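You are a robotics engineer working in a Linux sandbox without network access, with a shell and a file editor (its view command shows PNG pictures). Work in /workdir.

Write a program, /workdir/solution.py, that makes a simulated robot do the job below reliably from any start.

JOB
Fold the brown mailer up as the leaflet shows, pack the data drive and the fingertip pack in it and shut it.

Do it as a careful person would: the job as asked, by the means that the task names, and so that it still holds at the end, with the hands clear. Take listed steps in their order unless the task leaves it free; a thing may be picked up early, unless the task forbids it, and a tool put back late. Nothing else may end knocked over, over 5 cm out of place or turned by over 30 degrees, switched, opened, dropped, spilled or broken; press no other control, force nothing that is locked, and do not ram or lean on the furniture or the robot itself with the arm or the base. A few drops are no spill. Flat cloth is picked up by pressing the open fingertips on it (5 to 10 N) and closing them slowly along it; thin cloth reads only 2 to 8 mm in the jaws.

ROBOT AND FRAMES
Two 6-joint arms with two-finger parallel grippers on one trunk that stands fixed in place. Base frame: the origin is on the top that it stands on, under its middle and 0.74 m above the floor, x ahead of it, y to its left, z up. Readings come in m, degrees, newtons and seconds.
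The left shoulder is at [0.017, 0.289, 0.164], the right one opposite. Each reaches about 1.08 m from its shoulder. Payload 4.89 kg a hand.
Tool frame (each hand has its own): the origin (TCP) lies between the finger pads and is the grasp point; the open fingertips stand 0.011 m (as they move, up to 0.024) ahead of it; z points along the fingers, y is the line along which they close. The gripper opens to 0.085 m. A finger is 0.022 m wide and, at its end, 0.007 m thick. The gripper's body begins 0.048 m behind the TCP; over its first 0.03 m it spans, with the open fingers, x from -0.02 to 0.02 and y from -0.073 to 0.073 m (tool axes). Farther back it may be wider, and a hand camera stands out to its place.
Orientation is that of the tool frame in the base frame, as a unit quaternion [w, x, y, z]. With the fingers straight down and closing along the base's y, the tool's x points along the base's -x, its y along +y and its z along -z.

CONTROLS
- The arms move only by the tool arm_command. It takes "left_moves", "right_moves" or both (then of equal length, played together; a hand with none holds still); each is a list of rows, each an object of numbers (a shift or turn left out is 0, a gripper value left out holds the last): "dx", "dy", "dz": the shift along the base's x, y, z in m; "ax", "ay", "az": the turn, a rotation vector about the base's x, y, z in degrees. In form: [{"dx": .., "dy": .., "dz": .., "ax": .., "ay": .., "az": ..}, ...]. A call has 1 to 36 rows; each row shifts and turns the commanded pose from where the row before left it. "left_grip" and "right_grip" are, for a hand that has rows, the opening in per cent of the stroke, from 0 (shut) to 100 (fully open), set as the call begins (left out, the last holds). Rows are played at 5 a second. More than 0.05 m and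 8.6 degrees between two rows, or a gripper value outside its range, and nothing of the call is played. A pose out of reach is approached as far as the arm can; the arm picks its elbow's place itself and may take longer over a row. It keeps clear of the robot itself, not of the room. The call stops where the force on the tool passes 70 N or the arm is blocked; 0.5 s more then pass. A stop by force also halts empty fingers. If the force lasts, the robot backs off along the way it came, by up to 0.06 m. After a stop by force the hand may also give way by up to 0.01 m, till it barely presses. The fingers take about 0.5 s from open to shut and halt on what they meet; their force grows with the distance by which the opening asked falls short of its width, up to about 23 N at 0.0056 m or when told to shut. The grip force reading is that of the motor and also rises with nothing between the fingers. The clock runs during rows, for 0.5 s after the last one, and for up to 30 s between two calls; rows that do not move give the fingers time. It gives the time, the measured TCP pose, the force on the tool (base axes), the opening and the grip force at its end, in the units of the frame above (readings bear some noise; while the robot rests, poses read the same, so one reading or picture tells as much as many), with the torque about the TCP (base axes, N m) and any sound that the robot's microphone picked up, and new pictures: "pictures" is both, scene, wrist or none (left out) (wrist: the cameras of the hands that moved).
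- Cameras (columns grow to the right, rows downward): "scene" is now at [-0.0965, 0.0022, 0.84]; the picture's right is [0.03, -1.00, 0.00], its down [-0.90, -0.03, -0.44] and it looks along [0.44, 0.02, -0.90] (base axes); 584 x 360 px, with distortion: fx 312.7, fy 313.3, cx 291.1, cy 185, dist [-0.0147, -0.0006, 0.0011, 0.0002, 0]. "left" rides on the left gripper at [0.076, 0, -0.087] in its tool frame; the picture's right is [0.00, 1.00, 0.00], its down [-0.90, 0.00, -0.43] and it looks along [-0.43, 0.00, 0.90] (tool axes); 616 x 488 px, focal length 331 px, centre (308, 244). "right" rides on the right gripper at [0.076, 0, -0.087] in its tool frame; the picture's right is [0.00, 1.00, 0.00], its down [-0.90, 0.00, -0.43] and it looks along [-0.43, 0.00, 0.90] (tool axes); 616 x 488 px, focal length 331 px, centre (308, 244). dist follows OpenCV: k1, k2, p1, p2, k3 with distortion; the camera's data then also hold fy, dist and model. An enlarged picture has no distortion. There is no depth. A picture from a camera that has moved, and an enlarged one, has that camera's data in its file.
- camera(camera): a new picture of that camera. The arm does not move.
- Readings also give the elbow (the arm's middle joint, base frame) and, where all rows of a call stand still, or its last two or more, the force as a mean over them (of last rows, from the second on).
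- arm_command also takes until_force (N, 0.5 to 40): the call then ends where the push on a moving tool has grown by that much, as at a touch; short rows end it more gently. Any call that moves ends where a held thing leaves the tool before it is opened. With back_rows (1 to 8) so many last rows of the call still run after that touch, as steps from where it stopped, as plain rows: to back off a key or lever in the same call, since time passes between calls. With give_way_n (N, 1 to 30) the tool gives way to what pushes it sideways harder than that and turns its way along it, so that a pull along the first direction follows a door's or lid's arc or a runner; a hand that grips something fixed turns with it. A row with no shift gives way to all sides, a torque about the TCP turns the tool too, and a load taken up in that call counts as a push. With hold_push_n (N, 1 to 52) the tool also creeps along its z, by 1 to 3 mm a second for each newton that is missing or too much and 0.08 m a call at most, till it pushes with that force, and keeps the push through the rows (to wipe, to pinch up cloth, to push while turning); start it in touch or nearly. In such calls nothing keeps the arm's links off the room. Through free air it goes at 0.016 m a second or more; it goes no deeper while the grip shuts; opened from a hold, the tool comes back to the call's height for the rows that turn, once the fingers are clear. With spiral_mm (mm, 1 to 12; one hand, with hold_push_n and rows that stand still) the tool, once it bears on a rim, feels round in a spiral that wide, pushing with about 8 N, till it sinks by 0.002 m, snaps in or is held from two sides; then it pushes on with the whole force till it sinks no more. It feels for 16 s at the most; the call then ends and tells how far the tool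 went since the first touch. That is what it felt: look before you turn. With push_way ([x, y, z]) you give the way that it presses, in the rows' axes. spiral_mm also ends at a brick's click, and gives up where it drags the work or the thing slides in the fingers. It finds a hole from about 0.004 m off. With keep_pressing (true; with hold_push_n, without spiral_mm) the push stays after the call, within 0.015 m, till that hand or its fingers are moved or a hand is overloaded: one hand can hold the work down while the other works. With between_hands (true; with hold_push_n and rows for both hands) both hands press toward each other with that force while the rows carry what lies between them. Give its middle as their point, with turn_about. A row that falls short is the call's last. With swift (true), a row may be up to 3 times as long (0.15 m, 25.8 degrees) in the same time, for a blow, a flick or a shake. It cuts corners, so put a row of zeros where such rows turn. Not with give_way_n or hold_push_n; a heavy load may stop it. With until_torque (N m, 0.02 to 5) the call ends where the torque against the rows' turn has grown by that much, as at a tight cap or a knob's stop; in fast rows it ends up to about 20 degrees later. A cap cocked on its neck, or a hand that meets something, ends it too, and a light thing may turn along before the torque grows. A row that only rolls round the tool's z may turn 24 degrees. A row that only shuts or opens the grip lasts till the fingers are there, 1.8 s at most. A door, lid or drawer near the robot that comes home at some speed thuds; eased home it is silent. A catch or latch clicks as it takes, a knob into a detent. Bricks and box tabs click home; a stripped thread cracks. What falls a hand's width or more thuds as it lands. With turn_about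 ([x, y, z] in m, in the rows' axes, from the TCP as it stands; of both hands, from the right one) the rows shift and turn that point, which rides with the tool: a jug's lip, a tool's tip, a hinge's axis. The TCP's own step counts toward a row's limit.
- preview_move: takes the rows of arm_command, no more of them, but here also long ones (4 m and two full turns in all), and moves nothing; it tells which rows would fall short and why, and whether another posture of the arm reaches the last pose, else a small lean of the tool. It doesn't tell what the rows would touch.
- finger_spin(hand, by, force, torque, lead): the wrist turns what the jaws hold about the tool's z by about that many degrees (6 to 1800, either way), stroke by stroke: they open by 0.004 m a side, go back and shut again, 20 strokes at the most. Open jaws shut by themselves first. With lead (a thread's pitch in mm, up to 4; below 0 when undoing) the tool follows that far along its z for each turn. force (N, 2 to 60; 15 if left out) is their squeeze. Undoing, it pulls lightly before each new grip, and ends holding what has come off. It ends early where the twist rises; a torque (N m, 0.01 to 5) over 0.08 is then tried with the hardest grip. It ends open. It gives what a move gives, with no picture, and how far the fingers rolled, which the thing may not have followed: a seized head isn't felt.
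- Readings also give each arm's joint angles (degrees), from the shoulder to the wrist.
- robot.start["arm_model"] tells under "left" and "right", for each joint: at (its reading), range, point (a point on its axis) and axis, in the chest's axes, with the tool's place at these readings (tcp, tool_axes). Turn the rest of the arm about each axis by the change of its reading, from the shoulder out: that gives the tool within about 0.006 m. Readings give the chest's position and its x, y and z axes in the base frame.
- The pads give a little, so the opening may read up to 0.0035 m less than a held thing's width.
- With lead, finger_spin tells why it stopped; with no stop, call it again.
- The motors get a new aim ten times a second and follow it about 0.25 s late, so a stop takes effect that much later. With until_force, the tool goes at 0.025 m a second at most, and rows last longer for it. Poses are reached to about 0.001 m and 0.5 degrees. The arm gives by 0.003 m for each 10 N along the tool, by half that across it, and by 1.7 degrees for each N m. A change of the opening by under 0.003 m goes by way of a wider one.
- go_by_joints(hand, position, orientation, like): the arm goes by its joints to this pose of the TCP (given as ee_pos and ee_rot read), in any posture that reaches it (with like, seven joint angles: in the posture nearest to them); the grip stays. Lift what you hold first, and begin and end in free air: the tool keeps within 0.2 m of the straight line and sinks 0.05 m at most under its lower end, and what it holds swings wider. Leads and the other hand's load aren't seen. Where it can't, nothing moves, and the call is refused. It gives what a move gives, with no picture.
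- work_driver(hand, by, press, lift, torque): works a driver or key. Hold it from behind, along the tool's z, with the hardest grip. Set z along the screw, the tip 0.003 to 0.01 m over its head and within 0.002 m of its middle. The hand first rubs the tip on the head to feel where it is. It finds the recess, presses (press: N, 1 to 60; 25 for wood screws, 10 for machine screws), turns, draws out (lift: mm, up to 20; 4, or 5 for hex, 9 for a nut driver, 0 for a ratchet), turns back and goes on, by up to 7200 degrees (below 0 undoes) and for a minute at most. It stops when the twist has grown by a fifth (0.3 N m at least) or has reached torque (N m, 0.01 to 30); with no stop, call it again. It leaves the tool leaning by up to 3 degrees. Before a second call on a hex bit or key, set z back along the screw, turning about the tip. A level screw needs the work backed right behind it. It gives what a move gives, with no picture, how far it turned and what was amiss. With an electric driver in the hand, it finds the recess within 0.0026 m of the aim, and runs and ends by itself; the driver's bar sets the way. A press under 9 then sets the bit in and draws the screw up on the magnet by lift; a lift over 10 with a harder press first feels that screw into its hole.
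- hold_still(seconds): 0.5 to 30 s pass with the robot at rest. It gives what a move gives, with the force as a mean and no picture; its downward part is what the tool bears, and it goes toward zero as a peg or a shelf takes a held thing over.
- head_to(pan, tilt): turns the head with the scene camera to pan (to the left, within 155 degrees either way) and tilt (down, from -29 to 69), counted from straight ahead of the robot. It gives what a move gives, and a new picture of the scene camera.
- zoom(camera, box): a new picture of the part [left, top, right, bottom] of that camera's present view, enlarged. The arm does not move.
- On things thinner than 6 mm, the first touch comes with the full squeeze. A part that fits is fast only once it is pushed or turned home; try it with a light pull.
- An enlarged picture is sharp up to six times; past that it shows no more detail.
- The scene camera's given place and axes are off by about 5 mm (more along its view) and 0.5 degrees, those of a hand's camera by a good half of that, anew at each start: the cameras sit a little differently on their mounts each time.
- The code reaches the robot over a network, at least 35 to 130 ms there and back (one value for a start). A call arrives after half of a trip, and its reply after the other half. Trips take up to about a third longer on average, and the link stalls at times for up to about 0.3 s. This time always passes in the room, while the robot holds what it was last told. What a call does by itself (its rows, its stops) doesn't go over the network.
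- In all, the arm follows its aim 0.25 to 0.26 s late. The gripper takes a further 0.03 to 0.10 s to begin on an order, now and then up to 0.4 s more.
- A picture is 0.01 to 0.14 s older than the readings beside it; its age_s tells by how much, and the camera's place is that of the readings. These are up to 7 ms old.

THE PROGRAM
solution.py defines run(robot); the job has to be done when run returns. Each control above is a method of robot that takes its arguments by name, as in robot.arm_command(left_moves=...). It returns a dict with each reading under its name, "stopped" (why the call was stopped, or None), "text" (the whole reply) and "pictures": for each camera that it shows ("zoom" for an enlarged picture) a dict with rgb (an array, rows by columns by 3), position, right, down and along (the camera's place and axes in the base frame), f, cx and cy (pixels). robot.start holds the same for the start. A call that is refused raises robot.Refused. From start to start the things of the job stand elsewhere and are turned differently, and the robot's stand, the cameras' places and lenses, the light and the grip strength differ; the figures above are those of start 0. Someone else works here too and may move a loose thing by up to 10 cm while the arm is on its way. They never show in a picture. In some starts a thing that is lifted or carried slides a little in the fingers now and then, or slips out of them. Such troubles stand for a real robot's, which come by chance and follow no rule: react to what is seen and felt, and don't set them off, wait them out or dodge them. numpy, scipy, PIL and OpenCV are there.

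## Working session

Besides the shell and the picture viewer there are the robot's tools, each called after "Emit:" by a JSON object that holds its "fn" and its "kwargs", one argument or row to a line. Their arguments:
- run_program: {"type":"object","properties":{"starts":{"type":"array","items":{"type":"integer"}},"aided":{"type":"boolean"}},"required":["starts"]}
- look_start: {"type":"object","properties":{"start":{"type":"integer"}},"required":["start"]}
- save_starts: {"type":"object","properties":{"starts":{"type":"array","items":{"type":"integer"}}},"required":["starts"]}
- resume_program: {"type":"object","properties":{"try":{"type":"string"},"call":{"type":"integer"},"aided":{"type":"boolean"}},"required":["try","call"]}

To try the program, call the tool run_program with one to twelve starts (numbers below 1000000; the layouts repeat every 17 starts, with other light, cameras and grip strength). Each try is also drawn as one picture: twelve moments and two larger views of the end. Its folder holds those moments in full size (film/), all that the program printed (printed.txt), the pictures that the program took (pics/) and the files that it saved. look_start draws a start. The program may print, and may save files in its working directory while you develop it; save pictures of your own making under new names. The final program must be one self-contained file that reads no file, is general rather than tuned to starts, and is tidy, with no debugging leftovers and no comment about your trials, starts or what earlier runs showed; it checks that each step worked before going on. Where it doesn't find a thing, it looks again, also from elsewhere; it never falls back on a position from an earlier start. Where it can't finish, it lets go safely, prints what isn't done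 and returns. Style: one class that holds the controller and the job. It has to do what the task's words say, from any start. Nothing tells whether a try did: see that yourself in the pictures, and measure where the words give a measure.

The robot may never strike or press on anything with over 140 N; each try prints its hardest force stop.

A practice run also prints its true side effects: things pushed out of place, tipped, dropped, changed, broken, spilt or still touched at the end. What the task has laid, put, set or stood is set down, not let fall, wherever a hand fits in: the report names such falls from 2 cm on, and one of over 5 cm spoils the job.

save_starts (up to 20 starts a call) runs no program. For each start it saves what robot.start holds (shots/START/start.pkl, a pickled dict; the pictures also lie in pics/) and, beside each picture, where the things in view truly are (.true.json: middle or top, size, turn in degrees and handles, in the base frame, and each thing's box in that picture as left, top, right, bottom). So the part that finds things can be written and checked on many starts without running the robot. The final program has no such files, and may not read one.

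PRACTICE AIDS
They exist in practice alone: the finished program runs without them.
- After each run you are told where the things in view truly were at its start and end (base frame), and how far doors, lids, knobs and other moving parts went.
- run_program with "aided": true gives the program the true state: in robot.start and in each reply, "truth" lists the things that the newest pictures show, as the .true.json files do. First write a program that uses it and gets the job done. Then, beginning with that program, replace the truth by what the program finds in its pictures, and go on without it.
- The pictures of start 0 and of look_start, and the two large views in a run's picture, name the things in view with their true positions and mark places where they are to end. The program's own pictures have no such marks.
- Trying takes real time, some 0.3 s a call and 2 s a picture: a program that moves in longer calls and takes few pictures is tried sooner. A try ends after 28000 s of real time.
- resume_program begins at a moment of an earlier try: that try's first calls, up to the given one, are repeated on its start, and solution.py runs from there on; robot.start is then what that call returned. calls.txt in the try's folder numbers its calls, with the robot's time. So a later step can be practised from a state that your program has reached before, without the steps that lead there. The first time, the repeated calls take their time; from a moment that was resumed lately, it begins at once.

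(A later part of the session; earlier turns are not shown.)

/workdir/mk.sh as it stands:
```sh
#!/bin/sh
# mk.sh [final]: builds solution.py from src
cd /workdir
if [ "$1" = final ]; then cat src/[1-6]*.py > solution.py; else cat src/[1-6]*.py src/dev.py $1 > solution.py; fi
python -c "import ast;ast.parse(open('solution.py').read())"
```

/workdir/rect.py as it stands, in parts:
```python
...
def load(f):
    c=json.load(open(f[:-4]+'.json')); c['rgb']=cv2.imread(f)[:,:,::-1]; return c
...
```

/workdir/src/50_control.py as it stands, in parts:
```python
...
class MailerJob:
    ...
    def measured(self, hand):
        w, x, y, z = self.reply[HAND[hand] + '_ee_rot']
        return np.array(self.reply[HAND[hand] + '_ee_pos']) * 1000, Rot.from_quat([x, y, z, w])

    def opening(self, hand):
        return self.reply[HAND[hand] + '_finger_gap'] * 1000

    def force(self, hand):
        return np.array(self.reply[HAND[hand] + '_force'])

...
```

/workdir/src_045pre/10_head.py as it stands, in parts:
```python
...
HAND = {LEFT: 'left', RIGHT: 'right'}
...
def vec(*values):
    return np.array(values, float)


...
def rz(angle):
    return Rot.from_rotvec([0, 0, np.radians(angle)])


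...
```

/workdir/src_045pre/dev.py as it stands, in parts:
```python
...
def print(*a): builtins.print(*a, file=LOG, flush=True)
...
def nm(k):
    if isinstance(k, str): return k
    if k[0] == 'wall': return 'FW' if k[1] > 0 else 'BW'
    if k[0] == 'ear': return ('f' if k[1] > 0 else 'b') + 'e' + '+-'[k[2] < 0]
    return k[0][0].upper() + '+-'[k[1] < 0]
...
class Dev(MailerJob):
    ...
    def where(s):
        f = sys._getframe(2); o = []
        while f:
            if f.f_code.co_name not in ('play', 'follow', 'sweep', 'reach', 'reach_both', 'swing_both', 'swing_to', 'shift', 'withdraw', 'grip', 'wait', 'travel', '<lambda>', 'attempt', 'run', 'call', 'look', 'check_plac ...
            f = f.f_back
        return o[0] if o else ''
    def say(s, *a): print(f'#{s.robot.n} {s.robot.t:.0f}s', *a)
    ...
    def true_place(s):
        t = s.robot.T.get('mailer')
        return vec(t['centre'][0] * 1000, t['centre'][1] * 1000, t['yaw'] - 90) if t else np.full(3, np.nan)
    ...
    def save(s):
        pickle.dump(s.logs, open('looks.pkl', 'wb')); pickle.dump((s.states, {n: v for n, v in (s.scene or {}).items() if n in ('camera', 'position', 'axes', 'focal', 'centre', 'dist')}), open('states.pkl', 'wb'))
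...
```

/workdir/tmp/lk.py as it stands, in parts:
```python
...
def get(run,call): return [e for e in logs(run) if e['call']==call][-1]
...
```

```bash
cd /workdir; cut -c1-200 runs/045_start110/log.txt | grep -v -E " I " | sed -E 's/ +/ /g; s/\. / /g; s/\.\]/]/g' | head -90
```

```text
#10 22s survey [212 -11 -18] err [-1.4, 0.3, 0.3] edge 387.0
#13 22s L fold_end_walls:1316 [212 -11 -18] moved [ 0 -0 0] err [-1 0 0] q0.91 
#13 22s turn -1 [324 30 90] 64 []
#18 40s transfer data -1 (48, 0, 18, 0) 180 [ 300 -405 0]
#30 59s f lower:1158 stopped in row 3 (right hand): touch
#38 67s L turn_blank:1289 [212 -11 -18] moved [-0 -0 0] err [-1 0 0] q0.91 
#42 74s L turn_blank:1295 [212 -10 -18] moved [0 1 0] err [-1 1 0] q0.86 
#58 104s L fold_end_walls:1323 [324 32 88] moved [-0 2 -2] err [-1 1 -0] q0.94 
#63 113s L fold_end_walls:1342 [324 32 88] moved [ 0 -0 -0] err [-1 1 -0] q0.94 
#75 159s f overfold_back_wall:1362 l[ 9 -5 3] g3 r[-13 5 19] g0 
#82 178s L fold_end_walls:1353 [304 45 83] moved [-10 15 -7] err [-2 1 0] q0.90 be--12 FW74 BW83
#85 182s L hold_front_wall:1376 [304 45 83] moved [ 0 -0 0] err [-2 1 0] q0.91 be+-12
#89 190s L hold_front_wall:1380 [305 47 84] moved [0 2 0] err [-1 1 1] q0.88 FW89
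#91 196s L close_side:1462 [303 -0 50] moved [-1 -0 0] err [-2 1 0] q0.72 
#108 244s L close_side:1467 [304 0 50] moved [ 0 1 -0] err [-1 1 0] q0.86 fe-87 be-82/89 BW73 BW->72
#128 300s f roll_side:1432 l[-1 -6 -0] g3 r[-3 9 18] g23 
#129 302s f roll_side:1433 l[ -0 -10 0] g3 r[-1 15 16] g23 
#134 309s L side_locked:1451 [303 0 50] moved [-0 -0 0] err [-2 1 0] q0.93 I-44/68 T-56/33 O-51 BW85 O-->51 T-->32 I-->68
#151 359s f roll_side:1432 r[-2 2 17] g63 
#152 361s f roll_side:1432 l[-2 -8 -2] g3 r[-4 14 30] g61 
#153 362s f roll_side:1432 l[ -0 -11 -1] g3 r[-5 5 19] g64 
#159 372s f roll_side:1437 stopped in row 3 (right hand): the held thing left the tool
#161 373s L side_locked:1451 [312 -1 52] moved [ 9 -1 2] err [3 3 1] q0.83 I-48/65 T-38/28 BW78 O-->51 BW->74 T-->32 I-->68
#162 382s f right_back_wall:1413 stopped in row 9 (right hand): the held thing left the tool
#180 430s f roll_side:1432 l[-4 -8 -2] g3 r[ 4 8 14] g63 
#181 432s f roll_side:1432 l[ -4 -10 -2] g3 r[ 4 8 14] g65 
#187 441s f roll_side:1437 l[ 8 -0 23] g6 r[ -5 3 -10] g64 
#188 441s L side_locked:1451 [333 4 58] moved [21 4 6] err [13 7 3] q0.64 I-98/0 T-17/0 FW92 T+9 BW84/93 O-->48 T-->0 I-->0
While closing the first side wall: the side wall springs open again
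#189 455s f clear_hands:939 left hand out of reach, approached as far as the arm can: row 1 (row 1: the arm can't take that pose from this posture; short by 0.0 m and 4.0 degrees
#198 473s L close_side:1458 [313 -5 60] moved [-20 -8 2] err [-1 0 0] q0.87 I-58 T-33 FW76 O-49 BW78 T-->32 I-->68
#201 489s L hold_front_wall:1376 [314 -3 61] moved [0 1 0] err [-0 2 1] q0.93 T+1
#205 496s L hold_front_wall:1380 [314 -2 61] moved [0 1 0] err [-1 2 -0] q0.93 FW89
#207 499s L close_side:1462 [304 -0 51] moved [ 0 -0 1] err [-1 1 1] q0.89 
#210 499s L close_side:1467 [304 -1 50] moved [-0 -0 -0] err [-1 0 0] q0.83 
#227 546s f roll_side:1432 stopped in row 5 (right hand): the held thing left the tool
#236 558s L side_locked:1451 [303 -0 50] moved [-1 0 -0] err [-1 1 0] q0.93 I-66 T-45/33 O-51 BW84 O-->51 T-->32 I-->68
#254 611s f roll_side:1432 stopped in row 4 (right hand): the held thing left the tool
#263 623s L side_locked:1451 [301 -0 50] moved [-2 0 -1] err [-1 1 1] q0.92 T-69/88 I-109/92 O-90 be-90
#265 628s f seat_tabs:1445 r[-8 4 31] g0 
#269 631s L side_locked:1451 [301 0 50] moved [ 0 0 -0] err [-1 1 -0] q0.94 I-66 T-40 O-->51 T-->32 I-->68
#287 684s f roll_side:1432 stopped in row 5 (right hand): the held thing left the tool
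#290 689s f roll_side:1432 stopped in row 3 (right hand): the held thing left the tool
#297 697s L side_locked:1451 [299 1 49] moved [-2 1 -0] err [-1 1 0] q0.93 T-69/88 I-110/92
#299 702s f seat_tabs:1445 r[-6 4 30] g0 
#303 705s L side_locked:1451 [299 1 49] moved [-0 0 0] err [-1 1 0] q0.92 I-66 T-40 O-->51 T-->32 I-->68
While closing the first side wall: the side wall springs open again
#312 727s L close_side:1458 [299 0 50] moved [ 0 -1 0] err [-1 0 1] q0.89 be-82/89 O-51 FW76
#315 734s L hold_front_wall:1376 [298 1 50] moved [-1 0 0] err [-2 1 1] q0.95 
#319 741s L hold_front_wall:1380 [296 1 49] moved [-3 -0 -1] err [-1 1 -0] q0.96 FW88
#321 743s L close_side:1462 [304 0 50] moved [0 0 0] err [-2 0 0] q0.90 
#324 743s L close_side:1467 [305 0 50] moved [1 0 0] err [-1 0 0] q0.86 
#343 794s f roll_side:1432 stopped in row 3 (right hand): the held thing left the tool
#350 803s L side_locked:1451 [304 0 50] moved [-0 0 0] err [-2 0 0] q0.93 T-45/33 BW83 O-->51 T-->32 I-->68
#376 866s L side_locked:1451 [305 0 51] moved [ 0 -0 0] err [-1 1 1] q0.93 T-69/88 I-110/92 O-90 be-90
#378 870s f seat_tabs:1445 r[-7 2 25] g0 
#382 874s L side_locked:1451 [304 1 50] moved [-1 0 -0] err [-2 1 0] q0.93 I-59/70 T-46/34 O-->51 T-->32 I-->68
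#399 924s f roll_side:1432 r[ 3 -1 16] g61 
#400 926s f roll_side:1432 l[-3 -5 -2] g3 r[-5 9 28] g60 
#401 927s f roll_side:1432 l[ -3 -10 -2] g3 r[-5 11 31] g61 
#402 929s f roll_side:1432 l[-1 -8 -1] g3 r[-3 7 16] g64 
#407 938s f roll_side:1437 l[ 9 -3 19] g9 r[-6 1 -5] g62 
#408 938s L side_locked:1451 [330 6 57] moved [25 5 7] err [12 9 2] q0.66 I-83/29 T-16 O-60/50 be-85 FW92 T+4 O-->51 T-->20 I-->30
While closing the first side wall: the side wall springs open again
#409 949s f clear_hands:939 stopped in row 1 (right hand): the held thing left the tool
#419 969s L close_side:1458 [307 -4 50] moved [-23 -10 -8] err [-1 0 -0] q0.81 I-55 T-32 be-82 O-51 FW76 BW80 T-->32 I-->68
#422 990s L hold_front_wall:1376 [308 -2 50] moved [1 2 0] err [0 2 0] q0.76 T+1
#426 1000s L hold_front_wall:1380 [309 -1 51] moved [1 1 1] err [0 2 1] q0.70 FW89
#428 1003s L close_side:1462 [305 -0 50] moved [ 1 -0 0] err [0 3 0] q0.67 
#431 1003s L close_side:1467 [304 -2 50] moved [-1 -2 -0] err [-1 1 1] q0.75 
#456 1066s L side_locked:1451 [303 -1 50] moved [-1 1 0] err [-1 1 -0] q0.94 I-69 T-42/33 BW83 O-->51 T-->32 I-->68
#476 1122s f roll_side:1432 stopped in row 3 (right hand): the held thing left the tool
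#483 1131s L side_locked:1451 [302 -1 50] moved [-1 0 -0] err [-2 1 -0] q0.94 O-->51 T-->32 I-->68
#509 1195s L side_locked:1451 [302 -1 50] moved [-0 0 -0] err [-1 0 -0] q0.93 O-->51 T-->32 I-->68
While closing the first side wall: the side wall springs open again
Not done: closing the first side wall, closing the second side wall, packing the data drive, packing the fingertip pack, folding the left wing, folding the right wing, shutting the lid
#516 1218s end cpu 145
```

View /workdir/runs/045_start110/film.png

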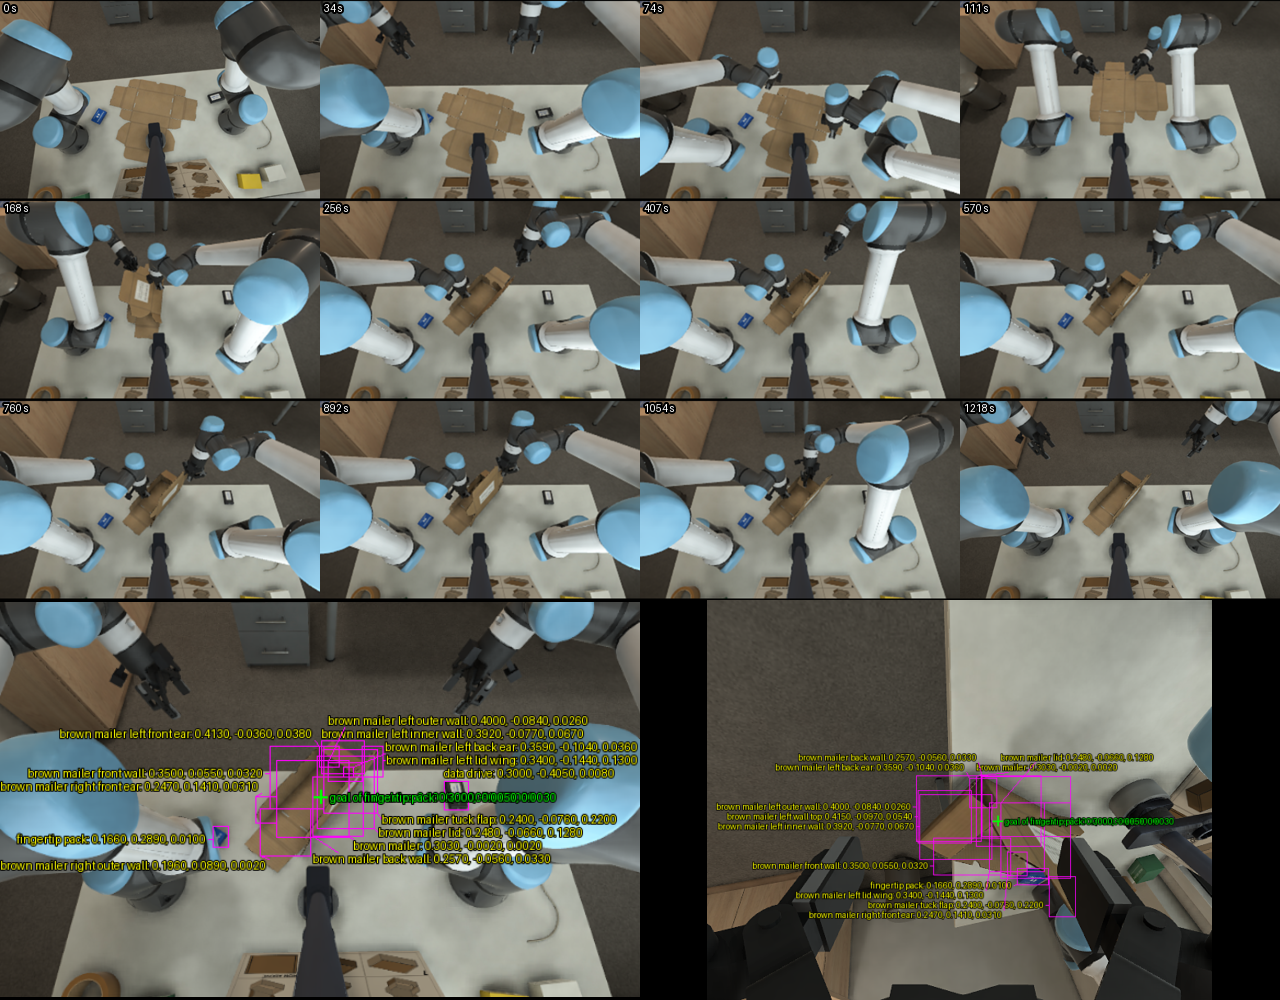

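```bash
cd /workdir; cat > tmp/rolls.py <<'E'
import glob,pickle,sys,re
import numpy as np
SHORT = {'front wall': 'FW', 'back wall': 'BW'}
for n,s in (('right','+'),('left','-')):
    SHORT.update({n+' front ear':'fe'+s,n+' back ear':'be'+s,n+' outer wall':'O'+s,n+' wall top':'T'+s,n+' inner wall':'I'+s})
for run in sorted(sum((glob.glob(f'runs/{p}*') for p in sys.argv[1:]),[])):
    try: logs=pickle.load(open(run+'/looks.pkl','rb'))
    except Exception: continue
    txt=open(run+'/log.txt').read().split('\n'); side=None; out=[]; last=0
    first=[int(re.search(r'turn \(?(-?1)',l).group(1)) for l in txt if ' turn ' in l][-1]; side=first; cur={}
    for L in logs:
        if L['kind']!='look': continue
        T={SHORT[n]:t['now'] for n,t in L['truth'].items() if n in SHORT}; cur.update(T); w=L['where']
        if w.startswith('close_side') and L['doubts'] and any(k[0]=='ear' for k in L['doubts'][0][0]):
            side=list(L['doubts'][0][0])[0][2]; s='+-'[side<0]; out.append(f"|| {s} be{T.get('be'+s,-1):.0f} fe{T.get('fe'+s,-1):.0f} BW{T.get('BW',-1):.0f}")
        if w.startswith('side_locked'):
            s='+-'[side<0]; F=[re.findall(r'[lr]\[([^\]]*)\] g(\d+)',l)[-1] for l in txt if l.startswith('#') and last<int(l.split()[0][1:])<=L['call'] and ' f ' in l and '] g' in l and ('roll_side' in l or 'seat' in l)]
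            f=max(((round(np.linalg.norm([float(x) for x in a.split()])),int(g)) for a,g in F),default='')
            out.append(f"{f and 'F%d@%d '%f}T{T.get('T'+s,-1):.0f}/{T.get('I'+s,-1):.0f}"+('' if T.get('O'+s,90)>80 else 'X')+f" B{T.get('BW',-1):.0f};")
        last=L['call']
    print(run[5:].replace('_start',':'),*out[:14])
E
python tmp/rolls.py 042 043 044 045
```

```text
042:34 || - be85 fe91 BW75 T80/99 B86; F18@0 T92/-1 B86; || + be88 fe88 BW-1 T80/99 B-1; F19@0 T95/84 B86;
042:35 || + be84 fe91 BW73 T80/99 B85; F19@0 T92/-1 B85; || - be89 fe89 BW-1 T80/99 B-1; F21@0 T92/-1 B86;
042:36 || - be85 fe90 BW76 T80/99 B86; F21@0 T90/-1 B86; || + be90 fe88 BW-1 T80/99 B-1; F20@0 T93/-1 B86;
042:37 || + be85 fe89 BW77 T79/100 B85; F25@0 T94/-1 B85; || - be88 fe88 BW-1 T80/99 B-1; F22@0 T90/90 B86;
043:40 || + be82 fe87 BW74 T79/101 B86; F33@0 T91/-1 B86; || - be88 fe92 BW-1 T80/99 B-1; F20@0 T94/-1 B86;
043:41 || - be84 fe91 BW76 T79/100 B85; F23@0 T94/-1 B85; || + be89 fe90 BW-1 F8@3 T80/99 B-1; F21@0 T93/86 B86;
043:42 || - be85 fe88 BW77 T80/99 B85; F19@0 T92/87 B85; || + be88 fe88 BW-1 T80/99 B-1; F19@0 T90/-1 B86;
043:44 || + be88 fe88 BW74 T80/99 B85; F20@0 T89/90 B85; || - be85 fe90 BW-1 T79/100 B-1; F17@0 T83/-1 B86;
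043:47 || + be84 fe89 BW77 T79/100 B85; F19@0 T91/-1 B85; || - be87 fe88 BW-1 T79/100 B-1; F19@0 T91/88 B86;
043:48 || - be82 fe87 BW77 T80/100 B86; F27@0 T95/-1 B86; || + be88 fe88 BW-1 T80/99 B-1; F22@0 T89/90 B86;
043:49 || - be84 fe89 BW76 T80/100 B86; F25@0 T90/-1 B86; || + be89 fe88 BW-1 T81/98 B-1; F19@0 T93/-1 B86;
043:53 || - be81 fe91 BW74 T80/99 B86; F19@0 T90/90 B86; || + be88 fe90 BW-1 T80/99 B-1; F20@0 T92/-1 B86;
044:50 || - be85 fe87 BW75 T79/101 B86; F24@0 T94/-1 B86; || + be90 fe90 BW-1 T80/100 B-1; F24@0 T95/-1 B86;
044:51 || - be80 fe90 BW74 T80/99 B85; F21@0 T90/90 B85; || + be88 fe88 BW-1 T80/99 B-1; F23@0 T93/86 B86;
044:52 || + be84 fe91 BW76 T79/100 B86; F28@0 T95/85 B86; || - be88 fe89 BW-1 T80/99 B-1; F25@0 T95/-1 B86;
044:55 || + be83 fe89 BW76 T80/99 B85; F23@0 T94/85 B85; || - be89 fe86 BW-1 T79/100 B-1; F29@0 T95/-1 B86;
044:56 || - be85 fe87 BW75 T80/99 B86; F20@0 T90/-1 B86; || + be87 fe89 BW-1 T81/98 B-1; F19@0 T91/-1 B86;
044:60 || - be83 fe86 BW73 T78/101 B85; F31@0 T90/90 B85; || + be89 fe86 BW-1 T80/99 B-1; F20@0 T89/-1 B86;
044:62 || + be83 fe93 BW79 T80/99 B86; F21@0 T95/-1 B86; || - be84 fe88 BW-1 F6@10 T81/98 B-1; F24@0 T95/-1 B86;
044:63 || + be84 fe91 BW75 T80/99 B85; F19@0 T90/89 B85; || - be88 fe88 BW-1 T79/100 B-1; F26@0 T95/-1 B86;
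045:103 || + be82 fe89 BW77 F11@3 T78/101 B86; F32@0 T90/-1 B86; || - be88 fe91 BW-1 T80/99 B-1; F17@0 T93/-1 B86;
045:106 || + be85 fe89 BW75 T80/99 B86; F19@0 T91/-1 B86; || - be86 fe89 BW-1 T80/99 B-1; F20@0 T90/-1 B86;
045:109 || - be83 fe88 BW73 T80/99 B86; F23@0 T93/-1 B86; || + be87 fe89 BW-1 T81/98 B-1; F19@0 T95/-1 B86;
045:110 || - be82 fe87 BW73 F22@23 T56/44X B85; F33@61 T38/48X B78; F17@65 T17/98X B84; || - be-1 fe87 BW77 T45/66X B84; T69/109 B84; F32@0 T40/66 B85; T69/110 B84; F31@0 T40/66 B85; || - be-1 fe87 BW81 T45/66X B83; T69/110 B84; F26@0 T46/59 B84;
045:111 || - be83 fe88 BW76 T78/101 B86; F29@0 T94/-1 B86; || + be87 fe91 BW-1 T80/99 B-1; F19@0 T88/-1 B86;
045:112 || + be84 fe87 BW74 T80/100 B85; F21@0 T93/86 B85; || - be87 fe89 BW-1 T80/99 B-1; F25@0 T95/-1 B86;
045:113 || - be85 fe87 BW72 T80/99 B86; F20@0 T92/88 B85; || + be88 fe90 BW-1 T80/99 B-1; F23@0 T94/85 B86;
045:114 || + be83 fe90 BW76 T80/99 B86; F19@0 T93/-1 B86; || - be90 fe86 BW-1 T80/99 B-1; F19@0 T93/-1 B86;
```

```bash
cd /workdir; ls runs/045_start110 runs/045_start110/film; sed -n 118,136p runs/045_start110/calls.txt | cut -c1-260
```

```text
runs/045_start110:
calls.txt
film
film.png
log.txt
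looks.pkl
pics
printed.txt
solution.py
states.pkl

runs/045_start110/film:
00_0s.png
01_34s.png
02_74s.png
03_111s.png
04_168s.png
05_256s.png
06_407s.png
07_570s.png
08_760s.png
09_892s.png
10_1054s.png
11_1218s.png
118 277.8 s arm_command
119 279.0 s arm_command
120 283.0 s arm_command
121 286.6 s hold_still
122 287.6 s arm_command
123 289.5 s arm_command
124 292.9 s arm_command
125 294.7 s arm_command
126 296.4 s arm_command
127 298.6 s arm_command
128 300.4 s arm_command
129 302.4 s arm_command
130 305.0 s arm_command
131 306.2 s arm_command
132 307.6 s arm_command
133 308.9 s arm_command
134 309.0 s zoom
135 319.6 s arm_command
136 322.2 s arm_command
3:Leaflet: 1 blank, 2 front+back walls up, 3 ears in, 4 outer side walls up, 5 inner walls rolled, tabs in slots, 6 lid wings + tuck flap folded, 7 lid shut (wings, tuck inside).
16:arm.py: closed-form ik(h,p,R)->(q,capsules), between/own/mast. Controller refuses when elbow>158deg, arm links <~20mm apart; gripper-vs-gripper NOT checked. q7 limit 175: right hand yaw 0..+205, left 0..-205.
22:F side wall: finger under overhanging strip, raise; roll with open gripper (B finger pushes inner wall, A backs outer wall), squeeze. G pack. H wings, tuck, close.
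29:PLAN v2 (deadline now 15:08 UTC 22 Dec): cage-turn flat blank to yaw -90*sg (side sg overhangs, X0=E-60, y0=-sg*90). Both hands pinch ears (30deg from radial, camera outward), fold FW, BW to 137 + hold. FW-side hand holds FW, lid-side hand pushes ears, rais
```

```bash
cd /workdir; cat > src/x_roll.py <<'E'

class XRoll(Dev):
    N = 4
    def steps(s): return super().steps()[:s.N]
    def play(s, paths, *a, **k):
        r = super().play(paths, *a, **k); w = s.where()
        if w.split(':')[0] in ('roll_side', 'seat_tabs', 'right_back_wall', 'squeeze_side', 'raise_side'):
            h = list(paths)[0]; F = lambda h: rz(-s.place[2]).apply(s.force(h)) * vec(1, list(paths)[0], 1)
            lag = rz(-s.place[2]).apply(s.measured(h)[0] - s.aim[h][0]) * vec(1, h, 1)
            o = f"g{s.opening(h):.1f}/{s.gap[h]:.0f} G{s.reply[HAND[h] + '_grip_force']:.0f} F{F(h)} H{F(-h)} d{lag}"
            if s.gap[h] or s.opening(h) > 1 or np.linalg.norm(F(h)) > 5 or s.aim[h][0][2] < 75:
                s.robot.new = {}; s.robot.camera(camera='scene'); T = {SHORT[n]: t['now'] for n, t in s.robot.new.items() if n in SHORT}
                o += ' ' + ' '.join(f'{nm(k)[:2].strip("+-")}{T[k]:.0f}' for k in (('outer', h), ('top', h), ('inner', h), ('wall', -1), ('ear', -1, h), ('ear', 1, h)) if k in T)
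                s.say('R', w[:4] + w[-3:], o, 'off', (s.true_place() - s.place))
        return r
def run(robot):
    job = XRoll(robot)
    try: job.run()
    finally: job.save()
E
sed -i "s/'look', 'check_place', '<module>')/'look', 'check_place', '<module>', '<listcomp>')/" src/dev.py
./mk.sh src/x_roll.py
```

```text
(no output)
```

Emit:
{"fn": "run_program", "kwargs": {
  "starts": [110,103],
  "aided": true
}}

```text
start 110: the program ran to its end; ended at 834 s after 391 calls; force stops 3, the hardest at 80 N; side effects: none; picture: runs/046_start110/film.png
truly, at the start (base frame, m): brown mailer middle [0.213, -0.011, 0.002], turned 72.0 degrees; data drive middle [0.203, -0.366, 0.008], turned -79.0 degrees; brown mailer inside top [0.209, -0.01, 0.003], turned 72.0 degrees; fingertip pack middle [0.166, 0.289, 0.01], turned 148.0 degrees; piece of cord middle [-0.016, -0.584, 0.003]
truly, at the end (base frame, m): brown mailer middle [0.302, -0.002, 0.002], turned 40.0 degrees; data drive middle [0.3, -0.405, 0.008], turned 180.0 degrees; brown mailer inside top [0.3, 0.001, 0.003], turned 40.0 degrees; fingertip pack middle [0.166, 0.289, 0.01], turned 148.0 degrees; brown mailer right lid wing middle [0.34, 0.14, 0.13], turned to 1.2 degrees (shut 90.0, open 0.0); brown mailer right wall top middle [0.416, 0.095, 0.053], turned to 31.5 degrees (shut 90.0, open 0.0); brown mailer right inner wall middle [0.396, 0.078, 0.071], turned to 69.6 degrees (shut 90.0, open 0.0); brown mailer tuck flap middle [0.241, 0.071, 0.22], turned to 1.4 degrees (shut 90.0, open 0.0); brown mailer right back ear middle [0.358, 0.1, 0.036], turned to 83.6 degrees (shut 90.0, open 0.0); brown mailer right outer wall middle [0.401, 0.082, 0.026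], turned to 49.7 degrees (shut 90.0, open 0.0); brown mailer lid middle [0.248, 0.062, 0.128], turned to 0.7 degrees (shut 90.0, open 0.0); brown mailer front wall middle [0.35, -0.058, 0.032], turned to 75.7 degrees (shut 90.0, open 0.0); brown mailer left front ear middle [0.25, -0.105, 0.038], turned to 87.6 degrees (shut 90.0, open 0.0); brown mailer right front ear middle [0.413, 0.033, 0.038], turned to 85.1 degrees (shut 90.0, open 0.0); brown mailer left inner wall middle [0.164, -0.119, 0.071], turned to 10.6 degrees (shut 90.0, open 0.0); brown mailer back wall middle [0.256, 0.052, 0.033], turned to 82.0 degrees (shut 90.0, open 0.0)
truly, parts that move: brown mailer right front ear turns from 90 (shut) to 0 (open) degrees: -0 at the start, -0 to 145.9 on the way, 85.1 at the end; brown mailer right inner wall turns from 90 (shut) to 0 (open) degrees: 0 at the start, 0 to 120.5 on the way, 69.6 at the end; brown mailer right wall top turns from 90 (shut) to 0 (open) degrees: 0 at the start, 0 to 63.5 on the way, 31.5 at the end; brown mailer left front ear turns from 90 (shut) to 0 (open) degrees: -0 at the start, -4.8 to 150.3 on the way, 87.6 at the end; brown mailer right outer wall turns from 90 (shut) to 0 (open) degrees: 0 at the start, -0.6 to 90.4 on the way, 49.7 at the end; brown mailer front wall turns from 90 (shut) to 0 (open) degrees: 0 at the start, 0 to 133.6 on the way, 75.7 at the end; brown mailer left outer wall turns from 90 (shut) to 0 (open) degrees: 0 at the start, -3.1 to 90.4 on the way, 39.3 at the end; brown mailer right back ear turns from 90 (shut) to 0 (open) degrees: 0 at the start, -28.2 to 145.3 on the way, 83.6 at the end

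start 103: the program ran to its end; ended at 470 s after 250 calls; force stops 0; side effects: none; picture: runs/046_start103/film.png
truly, at the start (base frame, m): brown mailer middle [0.269, 0.108, 0.002], turned 76.0 degrees; data drive middle [0.294, -0.283, 0.008], turned 77.0 degrees; brown mailer inside top [0.265, 0.109, 0.003], turned 76.0 degrees; fingertip pack middle [0.216, 0.434, 0.01], turned -118.0 degrees; brown mailer front wall middle [0.364, 0.084, 0.002], turned to 0.0 degrees (shut 90.0, open 0.0); brown mailer left front ear middle [0.33, -0.046, 0.002], turned to -0.0 degrees (shut 90.0, open 0.0); brown mailer right front ear middle [0.396, 0.215, 0.002], turned to -0.0 degrees (shut 90.0, open 0.0); brown mailer left outer wall middle [0.235, -0.027, 0.002], turned to 0.0 degrees (shut 90.0, open 0.0); brown mailer left wall top middle [0.226, -0.061, 0.002], turned to 0.0 degrees (shut 90.0, open 0.0); brown mailer left inner wall middle [0.218, -0.094, 0.002], turned to 0.0 degrees (shut 90.0, open 0.0)
truly, at the end (base frame, m): brown mailer middle [0.343, 0.0, 0.002], turned 90.0 degrees; data drive middle [0.294, -0.283, 0.008], turned 77.0 degrees; brown mailer inside top [0.339, 0.0, 0.003], turned 90.0 degrees; fingertip pack middle [0.302, 0.404, 0.01], turned -180.0 degrees; brown mailer right lid wing middle [0.268, 0.121, 0.131], turned to 1.2 degrees (shut 90.0, open 0.0); brown mailer left lid wing middle [0.267, -0.12, 0.131], turned to 0.0 degrees (shut 90.0, open 0.0); brown mailer right wall top middle [0.343, 0.106, 0.065], turned to 87.1 degrees (shut 90.0, open 0.0); brown mailer left wall top middle [0.342, -0.105, 0.064], turned to 91.8 degrees (shut 90.0, open 0.0); brown mailer right front ear middle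 [0.38, 0.105, 0.033], turned to 89.6 degrees (shut 90.0, open 0.0); brown mailer left front ear middle [0.38, -0.105, 0.033], turned to 89.6 degrees (shut 90.0, open 0.0); brown mailer right outer wall middle [0.343, 0.109, 0.033], turned to 89.5 degrees (shut 90.0, open 0.0); brown mailer left outer wall middle [0.342, -0.108, 0.033], turned to 89.5 degrees (shut 90.0, open 0.0); brown mailer right inner wall middle [0.343, 0.102, 0.034], turned to 92.2 degrees (shut 90.0, open 0.0); brown mailer left inner wall middle [0.342, -0.101, 0.033], turned to 87.6 degrees (shut 90.0, open 0.0); brown mailer right back ear middle [0.304, 0.106, 0.034], turned to 89.5 degrees (shut 90.0, open 0.0); brown mailer tuck flap middle [0.26, 0.001, 0.222], turned to -0.0 degrees (shut 90.0, open 0.0)
truly, parts that move: brown mailer front wall turns from 90 (shut) to 0 (open) degrees: 0 at the start, -0.9 to 134.3 on the way, 88.5 at the end; brown mailer left front ear turns from 90 (shut) to 0 (open) degrees: -0 at the start, -0 to 155.8 on the way, 89.6 at the end; brown mailer right front ear turns from 90 (shut) to 0 (open) degrees: -0 at the start, -5.6 to 150.7 on the way, 89.6 at the end; brown mailer left outer wall turns from 90 (shut) to 0 (open) degrees: 0 at the start, -0.9 to 90.4 on the way, 89.5 at the end; brown mailer left wall top turns from 90 (shut) to 0 (open) degrees: 0 at the start, 0 to 98.5 on the way, 91.8 at the end; brown mailer left inner wall turns from 90 (shut) to 0 (open) degrees: 0 at the start, 0 to 109.7 on the way, 87.6 at the end; brown mailer right outer wall turns from 90 (shut) to 0 (open) degrees: 0 at the start, -2.1 to 90.4 on the way, 89.5 at the end; brown mailer right wall top turns from 90 (shut) to 0 (open) degrees: 0 at the start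, -0.2 to 98.1 on the way, 87.1 at the end
```

```bash
cd /workdir; for r in runs/046*; do echo $r; grep -E " R |While|close_side" $r/log.txt | sed -E 's/ +/ /g; s/\. / /g; s/\.\]/]/g; s/\[ /[/g; s/-0([] ])/0\1/g; s/^#[0-9]+ [0-9]+s R //' | cut -c1-130 | head -48; done
```

```text
runs/046_start103
#98 203s L close_side:1462 [356 1 -50] moved [1 1 0] err [-1 1 0] q0.89 
#115 249s L close_side:1467 [356 0 -50] moved [0 -1 0] err [-1 0 0] q0.84 fe+88 be+84 BW74
roll423 g0.0/0 G27 F[-1 -1 1] H[0 -1 2] d[0 1 -1] O0 T0 I0 BW84 fe88 off [1 0 0]
roll424 g0.0/0 G28 F[0 0 0] H[-1 1 1] d[-1 -1 -1] O0 T0 I0 BW83 fe88 off [1 0 0]
roll425 g0.0/0 G27 F[0 0 0] H[0 1 2] d[0 0 -1] O3 T2 I2 BW83 be84 fe88 off [1 0 0]
roll426 g0.0/0 G24 F[-1 2 1] H[1 -2 5] d[0 0 0] O90 T1 I1 BW83 be90 fe90 off [0 0 0]
roll428 g50.5/50 G0 F[1 1 0] H[0 -1 1] d[0 1 -1] O88 T1 I1 BW82 be89 fe89 off [0 0 0]
roll429 g80.3/80 G1 F[0 1 0] H[0 -1 1] d[0 1 -1] O88 T3 I2 BW82 be89 fe89 off [0 0 1]
roll432 g80.8/80 G1 F[0 1 2] H[-1 -1 2] d[0 2 0] O90 T73 I12 BW83 be93 fe90 off [0 0 1]
roll432 g55.2/55 G1 F[1 0 3] H[0 1 1] d[0 2 0] O90 T96 I24 BW86 be90 fe90 off [0 0 1]
roll432 g38.7/38 G2 F[-1 0 4] H[0 -2 1] d[0 0 3] O89 T98 I44 BW86 be90 fe90 off [0 0 0]
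roll432 g38.7/38 G2 F[-1 0 4] H[0 -2 1] d[0 0 3] O89 T98 I44 BW86 be90 fe90 off [0 0 0]
roll432 g27.7/27 G2 F[-1 0 1] H[0 2 2] d[0 0 0] O89 T98 I62 BW86 be90 fe90 off [0 0 0]
roll432 g21.5/18 G11 F[1 -2 3] H[-1 3 1] d[0 -1 2] O89 T85 I81 BW85 be90 fe90 off [0 0 0]
roll433 g8.8/0 G22 F[0 2 0] H[-1 -1 0] d[1 0 1] O90 T72 I108 BW85 be90 fe90 off [0 0 0]
roll434 g9.4/8 G6 F[-1 -1 0] H[-1 -1 1] d[1 0 1] O90 T79 I101 BW85 be90 fe90 off [0 0 0]
roll435 g12.3/12 G0 F[0 0 0] H[0 1 1] d[1 0 1] O90 T80 I100 BW85 be90 fe90 off [0 0 0]
roll436 g39.7/40 G0 F[0 0 0] H[0 0 0] d[1 0 1] O90 T80 I99 BW85 be90 fe90 off [0 0 0]
roll437 g39.7/40 G0 F[1 0 0] H[0 1 0] d[1 3 1] O90 T80 I99 BW85 be90 fe90 off [0 0 0]
seat445 g0.2/0 G27 F[-2 -6 19] H[0 1 0] d[0 -1 7] O90 T87 I93 BW85 be90 fe90 off [1 0 0]
#175 341s L close_side:1458 [354 32 0] moved [-1 2 0] err [-1 1 0] q0.88 I+92
#184 358s L close_side:1462 [357 0 50] moved [2 0 0] err [0 0 0] q0.89 
#201 404s L close_side:1467 [357 1 50] moved [0 0 0] err [-1 1 0] q0.94 fe-92 be-86
roll423 g0.0/0 G28 F[-1 0 0] H[0 1 -1] d[5 -1 0] O0 T0 I0 BW85 fe92 off [1 -1 0]
roll424 g0.0/0 G27 F[-1 0 -1] H[0 0 0] d[4 -2 1] O0 T0 I0 BW85 fe92 off [1 -1 0]
roll425 g0.0/0 G28 F[0 0 -1] H[-1 0 -1] d[2 -2 1] O4 T2 I2 BW85 be86 fe92 off [1 -1 0]
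roll426 g0.0/0 G24 F[-2 5 0] H[1 -5 2] d[3 0 -1] O90 T1 I1 be90 fe92 off [0 -1 0]
roll428 g50.1/50 G0 F[0 0 -1] H[0 0 0] d[4 -1 -1] O89 T1 I1 be89 fe92 off [0 -1 0]
roll429 g80.8/80 G2 F[1 2 -2] H[-1 -3 0] d[4 0 0] O88 T2 I2 be89 fe92 off [-1 -1 -1]
roll432 g81.1/80 G2 F[2 2 2] H[-1 -2 -1] d[4 0 1] O90 T76 I10 BW85 be90 fe92 off [-1 -1 -1]
roll432 g55.6/55 G2 F[0 2 4] H[-1 -2 -3] d[4 0 3] O90 T96 I22 be90 fe92 off [-2 -1 -1]
roll432 g39.3/38 G2 F[2 0 2] H[-1 1 0] d[0 0 1] O90 T98 I46 be90 fe92 off [-1 -1 -1]
roll432 g39.3/38 G2 F[2 0 2] H[-1 1 0] d[0 0 1] O90 T98 I46 be90 fe92 off [-1 -1 -1]
roll432 g27.5/27 G2 F[0 1 3] H[0 -1 -1] d[0 -1 2] O90 T98 I60 be90 fe91 off [-1 0 -1]
roll432 g23.9/18 G18 F[0 -4 5] H[0 2 -4] d[0 -2 3] O89 T93 I70 be90 fe90 off [0 -1 0]
roll433 g9.0/0 G24 F[1 3 6] H[1 -1 -3] d[1 0 2] O90 T70 I110 be90 fe90 off [-1 0 0]
roll434 g9.7/8 G19 F[-1 0 0] H[0 0 0] d[1 0 2] O90 T79 I102 be90 fe90 off [-1 -1 0]
roll435 g11.7/12 G0 F[0 0 0] H[0 0 -1] d[1 0 2] O90 T79 I100 be90 fe90 off [-1 -1 0]
roll436 g40.3/40 G0 F[0 0 0] H[0 0 0] d[1 0 2] O90 T79 I100 be90 fe90 off [-1 -1 0]
roll437 g40.3/40 G0 F[0 0 0] H[0 -1 0] d[1 1 0] O90 T80 I100 be90 fe90 off [-1 -1 0]
seat445 g0.1/0 G24 F[-4 -4 19] H[1 0 -3] d[1 -1 6] O90 T92 I88 be90 fe90 off [0 -1 0]
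runs/046_start110
#91 193s L close_side:1462 [303 0 50] moved [-1 0 0] err [-1 1 0] q0.73 
#108 241s L close_side:1467 [303 0 50] moved [1 0 0] err [-1 1 0] q0.89 fe-88 be-82/89 BW74
roll423 g0.0/0 G18 F[0 0 1] H[0 0 0] d[2 3 -1] O0 T0 I0 BW84 fe88 off [1 -1 0]
roll424 g0.0/0 G18 F[0 0 0] H[0 0 0] d[0 3 -1] O0 T0 I0 BW83 fe88 off [1 -1 0]
roll425 g0.0/0 G18 F[0 0 0] H[0 0 0] d[1 3 1] O4 T2 I2 BW83 be82 fe88 off [1 -1 0]
roll426 g0.0/0 G18 F[-2 3 0] H[2 -2 3] d[1 4 0] O85 T1 I1 BW82 be89 fe89 off [1 -1 0]
roll428 g49.9/50 G0 F[0 2 -1] H[0 -1 3] d[1 4 0] O85 T1 I1 BW82 be88 fe89 off [1 -1 0]
roll429 g79.7/80 G0 F[-1 1 -1] H[0 -1 3] d[1 4 -1] O86 T3 I2 BW82 be89 fe89 off [1 -1 0]
roll432 g80.2/80 G1 F[0 -1 2] H[-1 -3 4] d[1 3 0] O90 T75 I11 BW83 be92 fe90 off [0 -1 -1]
roll432 g56.0/55 G2 F[1 0 3] H[0 0 0] d[1 4 0] O90 T99 I20 BW86 be91 fe90 off [0 -1 -1]
roll432 g38.4/38 G1 F[0 -1 3] H[0 1 0] d[1 4 0] O89 T98 I48 BW86 be90 fe90 off [1 -1 0]
roll432 g27.3/27 G1 F[0 -2 1] H[0 2 1] d[1 3 0] O89 T98 I62 BW86 be90 fe90 off [2 -1 0]
roll432 g23.4/18 G18 F[-2 -8 19] H[0 5 -1] d[1 2 6] O89 T98 I64 BW86 be90 fe90 off [3 -2 1]
roll433 g23.4/0 G18 F[1 -14 14] H[0 10 1] d[2 0 5] O89 T97 I65 BW86 be90 fe90 off [5 -3 1]
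roll434 g19.6/8 G18 F[-2 1 1] H[1 -2 0] d[2 -1 6] O89 T84 I82 BW86 be90 fe90 off [2 0 1]
roll435 g19.6/12 G18 F[-2 2 2] H[3 -2 -1] d[2 -1 6] O89 T84 I83 BW86 be90 fe90 off [2 0 1]
roll436 g40.7/40 G0 F[0 -1 1] H[0 2 0] d[2 -1 6] O88 T82 I71 BW86 be89 fe90 off [2 -1 0]
roll437 g40.2/40 G0 F[0 0 0] H[0 0 0] d[1 3 0] O51 T56 I46 BW85 be83 fe88 off [1 -1 0]
roll423 g0.1/0 G16 F[0 0 0] H[0 -1 -1] d[0 4 0] O50 T56 I46 BW84 fe88 off [1 -1 0]
roll424 g0.1/0 G16 F[-1 0 0] H[1 -1 0] d[-1 4 0] O50 T56 I46 BW83 fe88 off [1 -1 0]
roll425 g0.1/0 G17 F[0 1 0] H[-2 -1 0] d[-1 4 0] O50 T56 I46 BW83 be82 fe88 off [1 -1 0]
roll426 g0.1/0 G16 F[0 1 0] H[-1 -2 1] d[0 5 0] O86 T56 I46 BW82 be89 fe89 off [1 -1 0]
roll428 g50.3/50 G1 F[0 2 -2] H[-1 -2 2] d[-1 4 0] O76 T56 I45 BW82 be87 fe89 off [1 -1 0]
roll429 g80.2/80 G2 F[1 1 -1] H[-1 -3 2] d[-1 5 0] O77 T56 I45 BW81 be87 fe89 off [-1 -1 -1]
roll432 g80.8/80 G2 F[1 3 0] H[0 -3 0] d[0 5 0] O70 T56 I45 BW81 be85 fe88 off [-1 -1 -1]
roll432 g64.7/55 G17 F[4 -2 19] H[-3 2 -2] d[3 4 7] O75 T24 I90 BW82 be90 fe88 off [0 -3 -1]
roll432 g59.2/38 G20 F[0 -12 24] H[-4 9 0] d[1 1 8] O74 T20 I97 BW83 be87 fe88 off [3 -4 0]
roll432 g59.2/27 G20 F[1 -12 27] H[-5 14 -4] d[2 1 10] O75 T18 I101 BW84 be87 fe88 off [4 -5 0]
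roll432 g60.1/18 G19 F[3 -16 22] H[-3 14 -2] d[1 -1 7] O76 T16 I103 BW85 be88 fe88 off [5 -5 1]
roll433 g58.9/0 G21 F[2 -17 17] H[-3 15 -3] d[1 -2 5] O76 T15 I106 BW86 be88 fe88 off [6 -5 1]
roll434 g59.7/8 G21 F[1 -3 1] H[0 4 1] d[2 -6 5] O76 T15 I105 BW86 be88 fe88 off [3 -2 0]
roll435 g59.7/12 G21 F[0 -2 -1] H[-1 3 1] d[2 -6 5] O76 T15 I105 BW86 be88 fe88 off [3 -2 0]
roll436 g59.7/40 G20 F[1 -3 0] H[-1 3 0] d[2 -6 5] O76 T15 I105 BW86 be88 fe88 off [3 -2 0]
roll437 g60.3/40 G21 F[-11 -4 -10] H[13 0 23] d[-4 3 -6] O62 T11 I106 BW86 be86 fe89 off [18 -5 5]
While closing the first side wall: stopped in row 12 (left hand): the force on the tool passed its limit at 80 N (the readings are
#204 403s L close_side:1458 [250 29 62] moved [-83 25 4] err [-1 1 0] q0.90 I-51/31 T--5/16 FW69 be-82 O-43 BW78 O-->51 T-->20 I--
#213 431s L close_side:1462 [304 -1 50] moved [0 -1 0] err [-1 0 0] q0.85 
#216 431s L close_side:1467 [305 0 50] moved [1 1 0] err [0 1 0] q0.84 
roll423 g0.0/0 G17 F[0 0 0] H[-1 0 1] d[1 2 -1] O43 T-5 I52 BW83 fe87 off [0 -1 0]
roll424 g0.0/0 G17 F[-1 0 1] H[0 -1 2] d[0 2 -1] O43 T-5 BW82 fe87 off [0 -1 0]
roll425 g0.0/0 G18 F[0 0 1] H[0 1 1] d[0 1 -1] O43 T-5 I52 BW82 be82 fe87 off [0 -1 0]
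roll426 g0.0/0 G17 F[0 1 1] H[0 -1 2] d[1 2 -1] O89 T-4 I52 BW81 be89 fe90 off [0 0 0]
roll428 g50.7/50 G0 F[0 1 0] H[0 -1 1] d[1 2 -1] O79 T1 I55 BW81 be87 fe89 off [0 -1 0]
roll429 g81.2/80 G1 F[0 3 -1] H[-1 -3 1] d[1 3 -1] O78 T2 I59 BW80 be87 fe89 off [-2 -1 -1]
roll432 g81.2/80 G2 F[0 3 1] H[-1 -3 1] d[1 2 -1] O74 T17 I79 BW80 be86 fe88 off [-2 -1 -1]
roll432 g63.9/55 G20 F[1 -1 15] H[-1 -3 0] d[2 2 4] O71 T8 I104 BW81 be95 fe88 off [-2 -1 -1]
roll432 g60.8/38 G21 F[-7 -8 31] H[-1 3 -1] d[2 0 10] O71 T6 I107 BW83 be95 fe88 off [-1 -1 -1]
roll432 g65.0/27 G17 F[-7 -1 24] H[0 7 1] d[1 2 7] O70 T7 I108 BW84 be93 fe88 off [2 -2 0]
```

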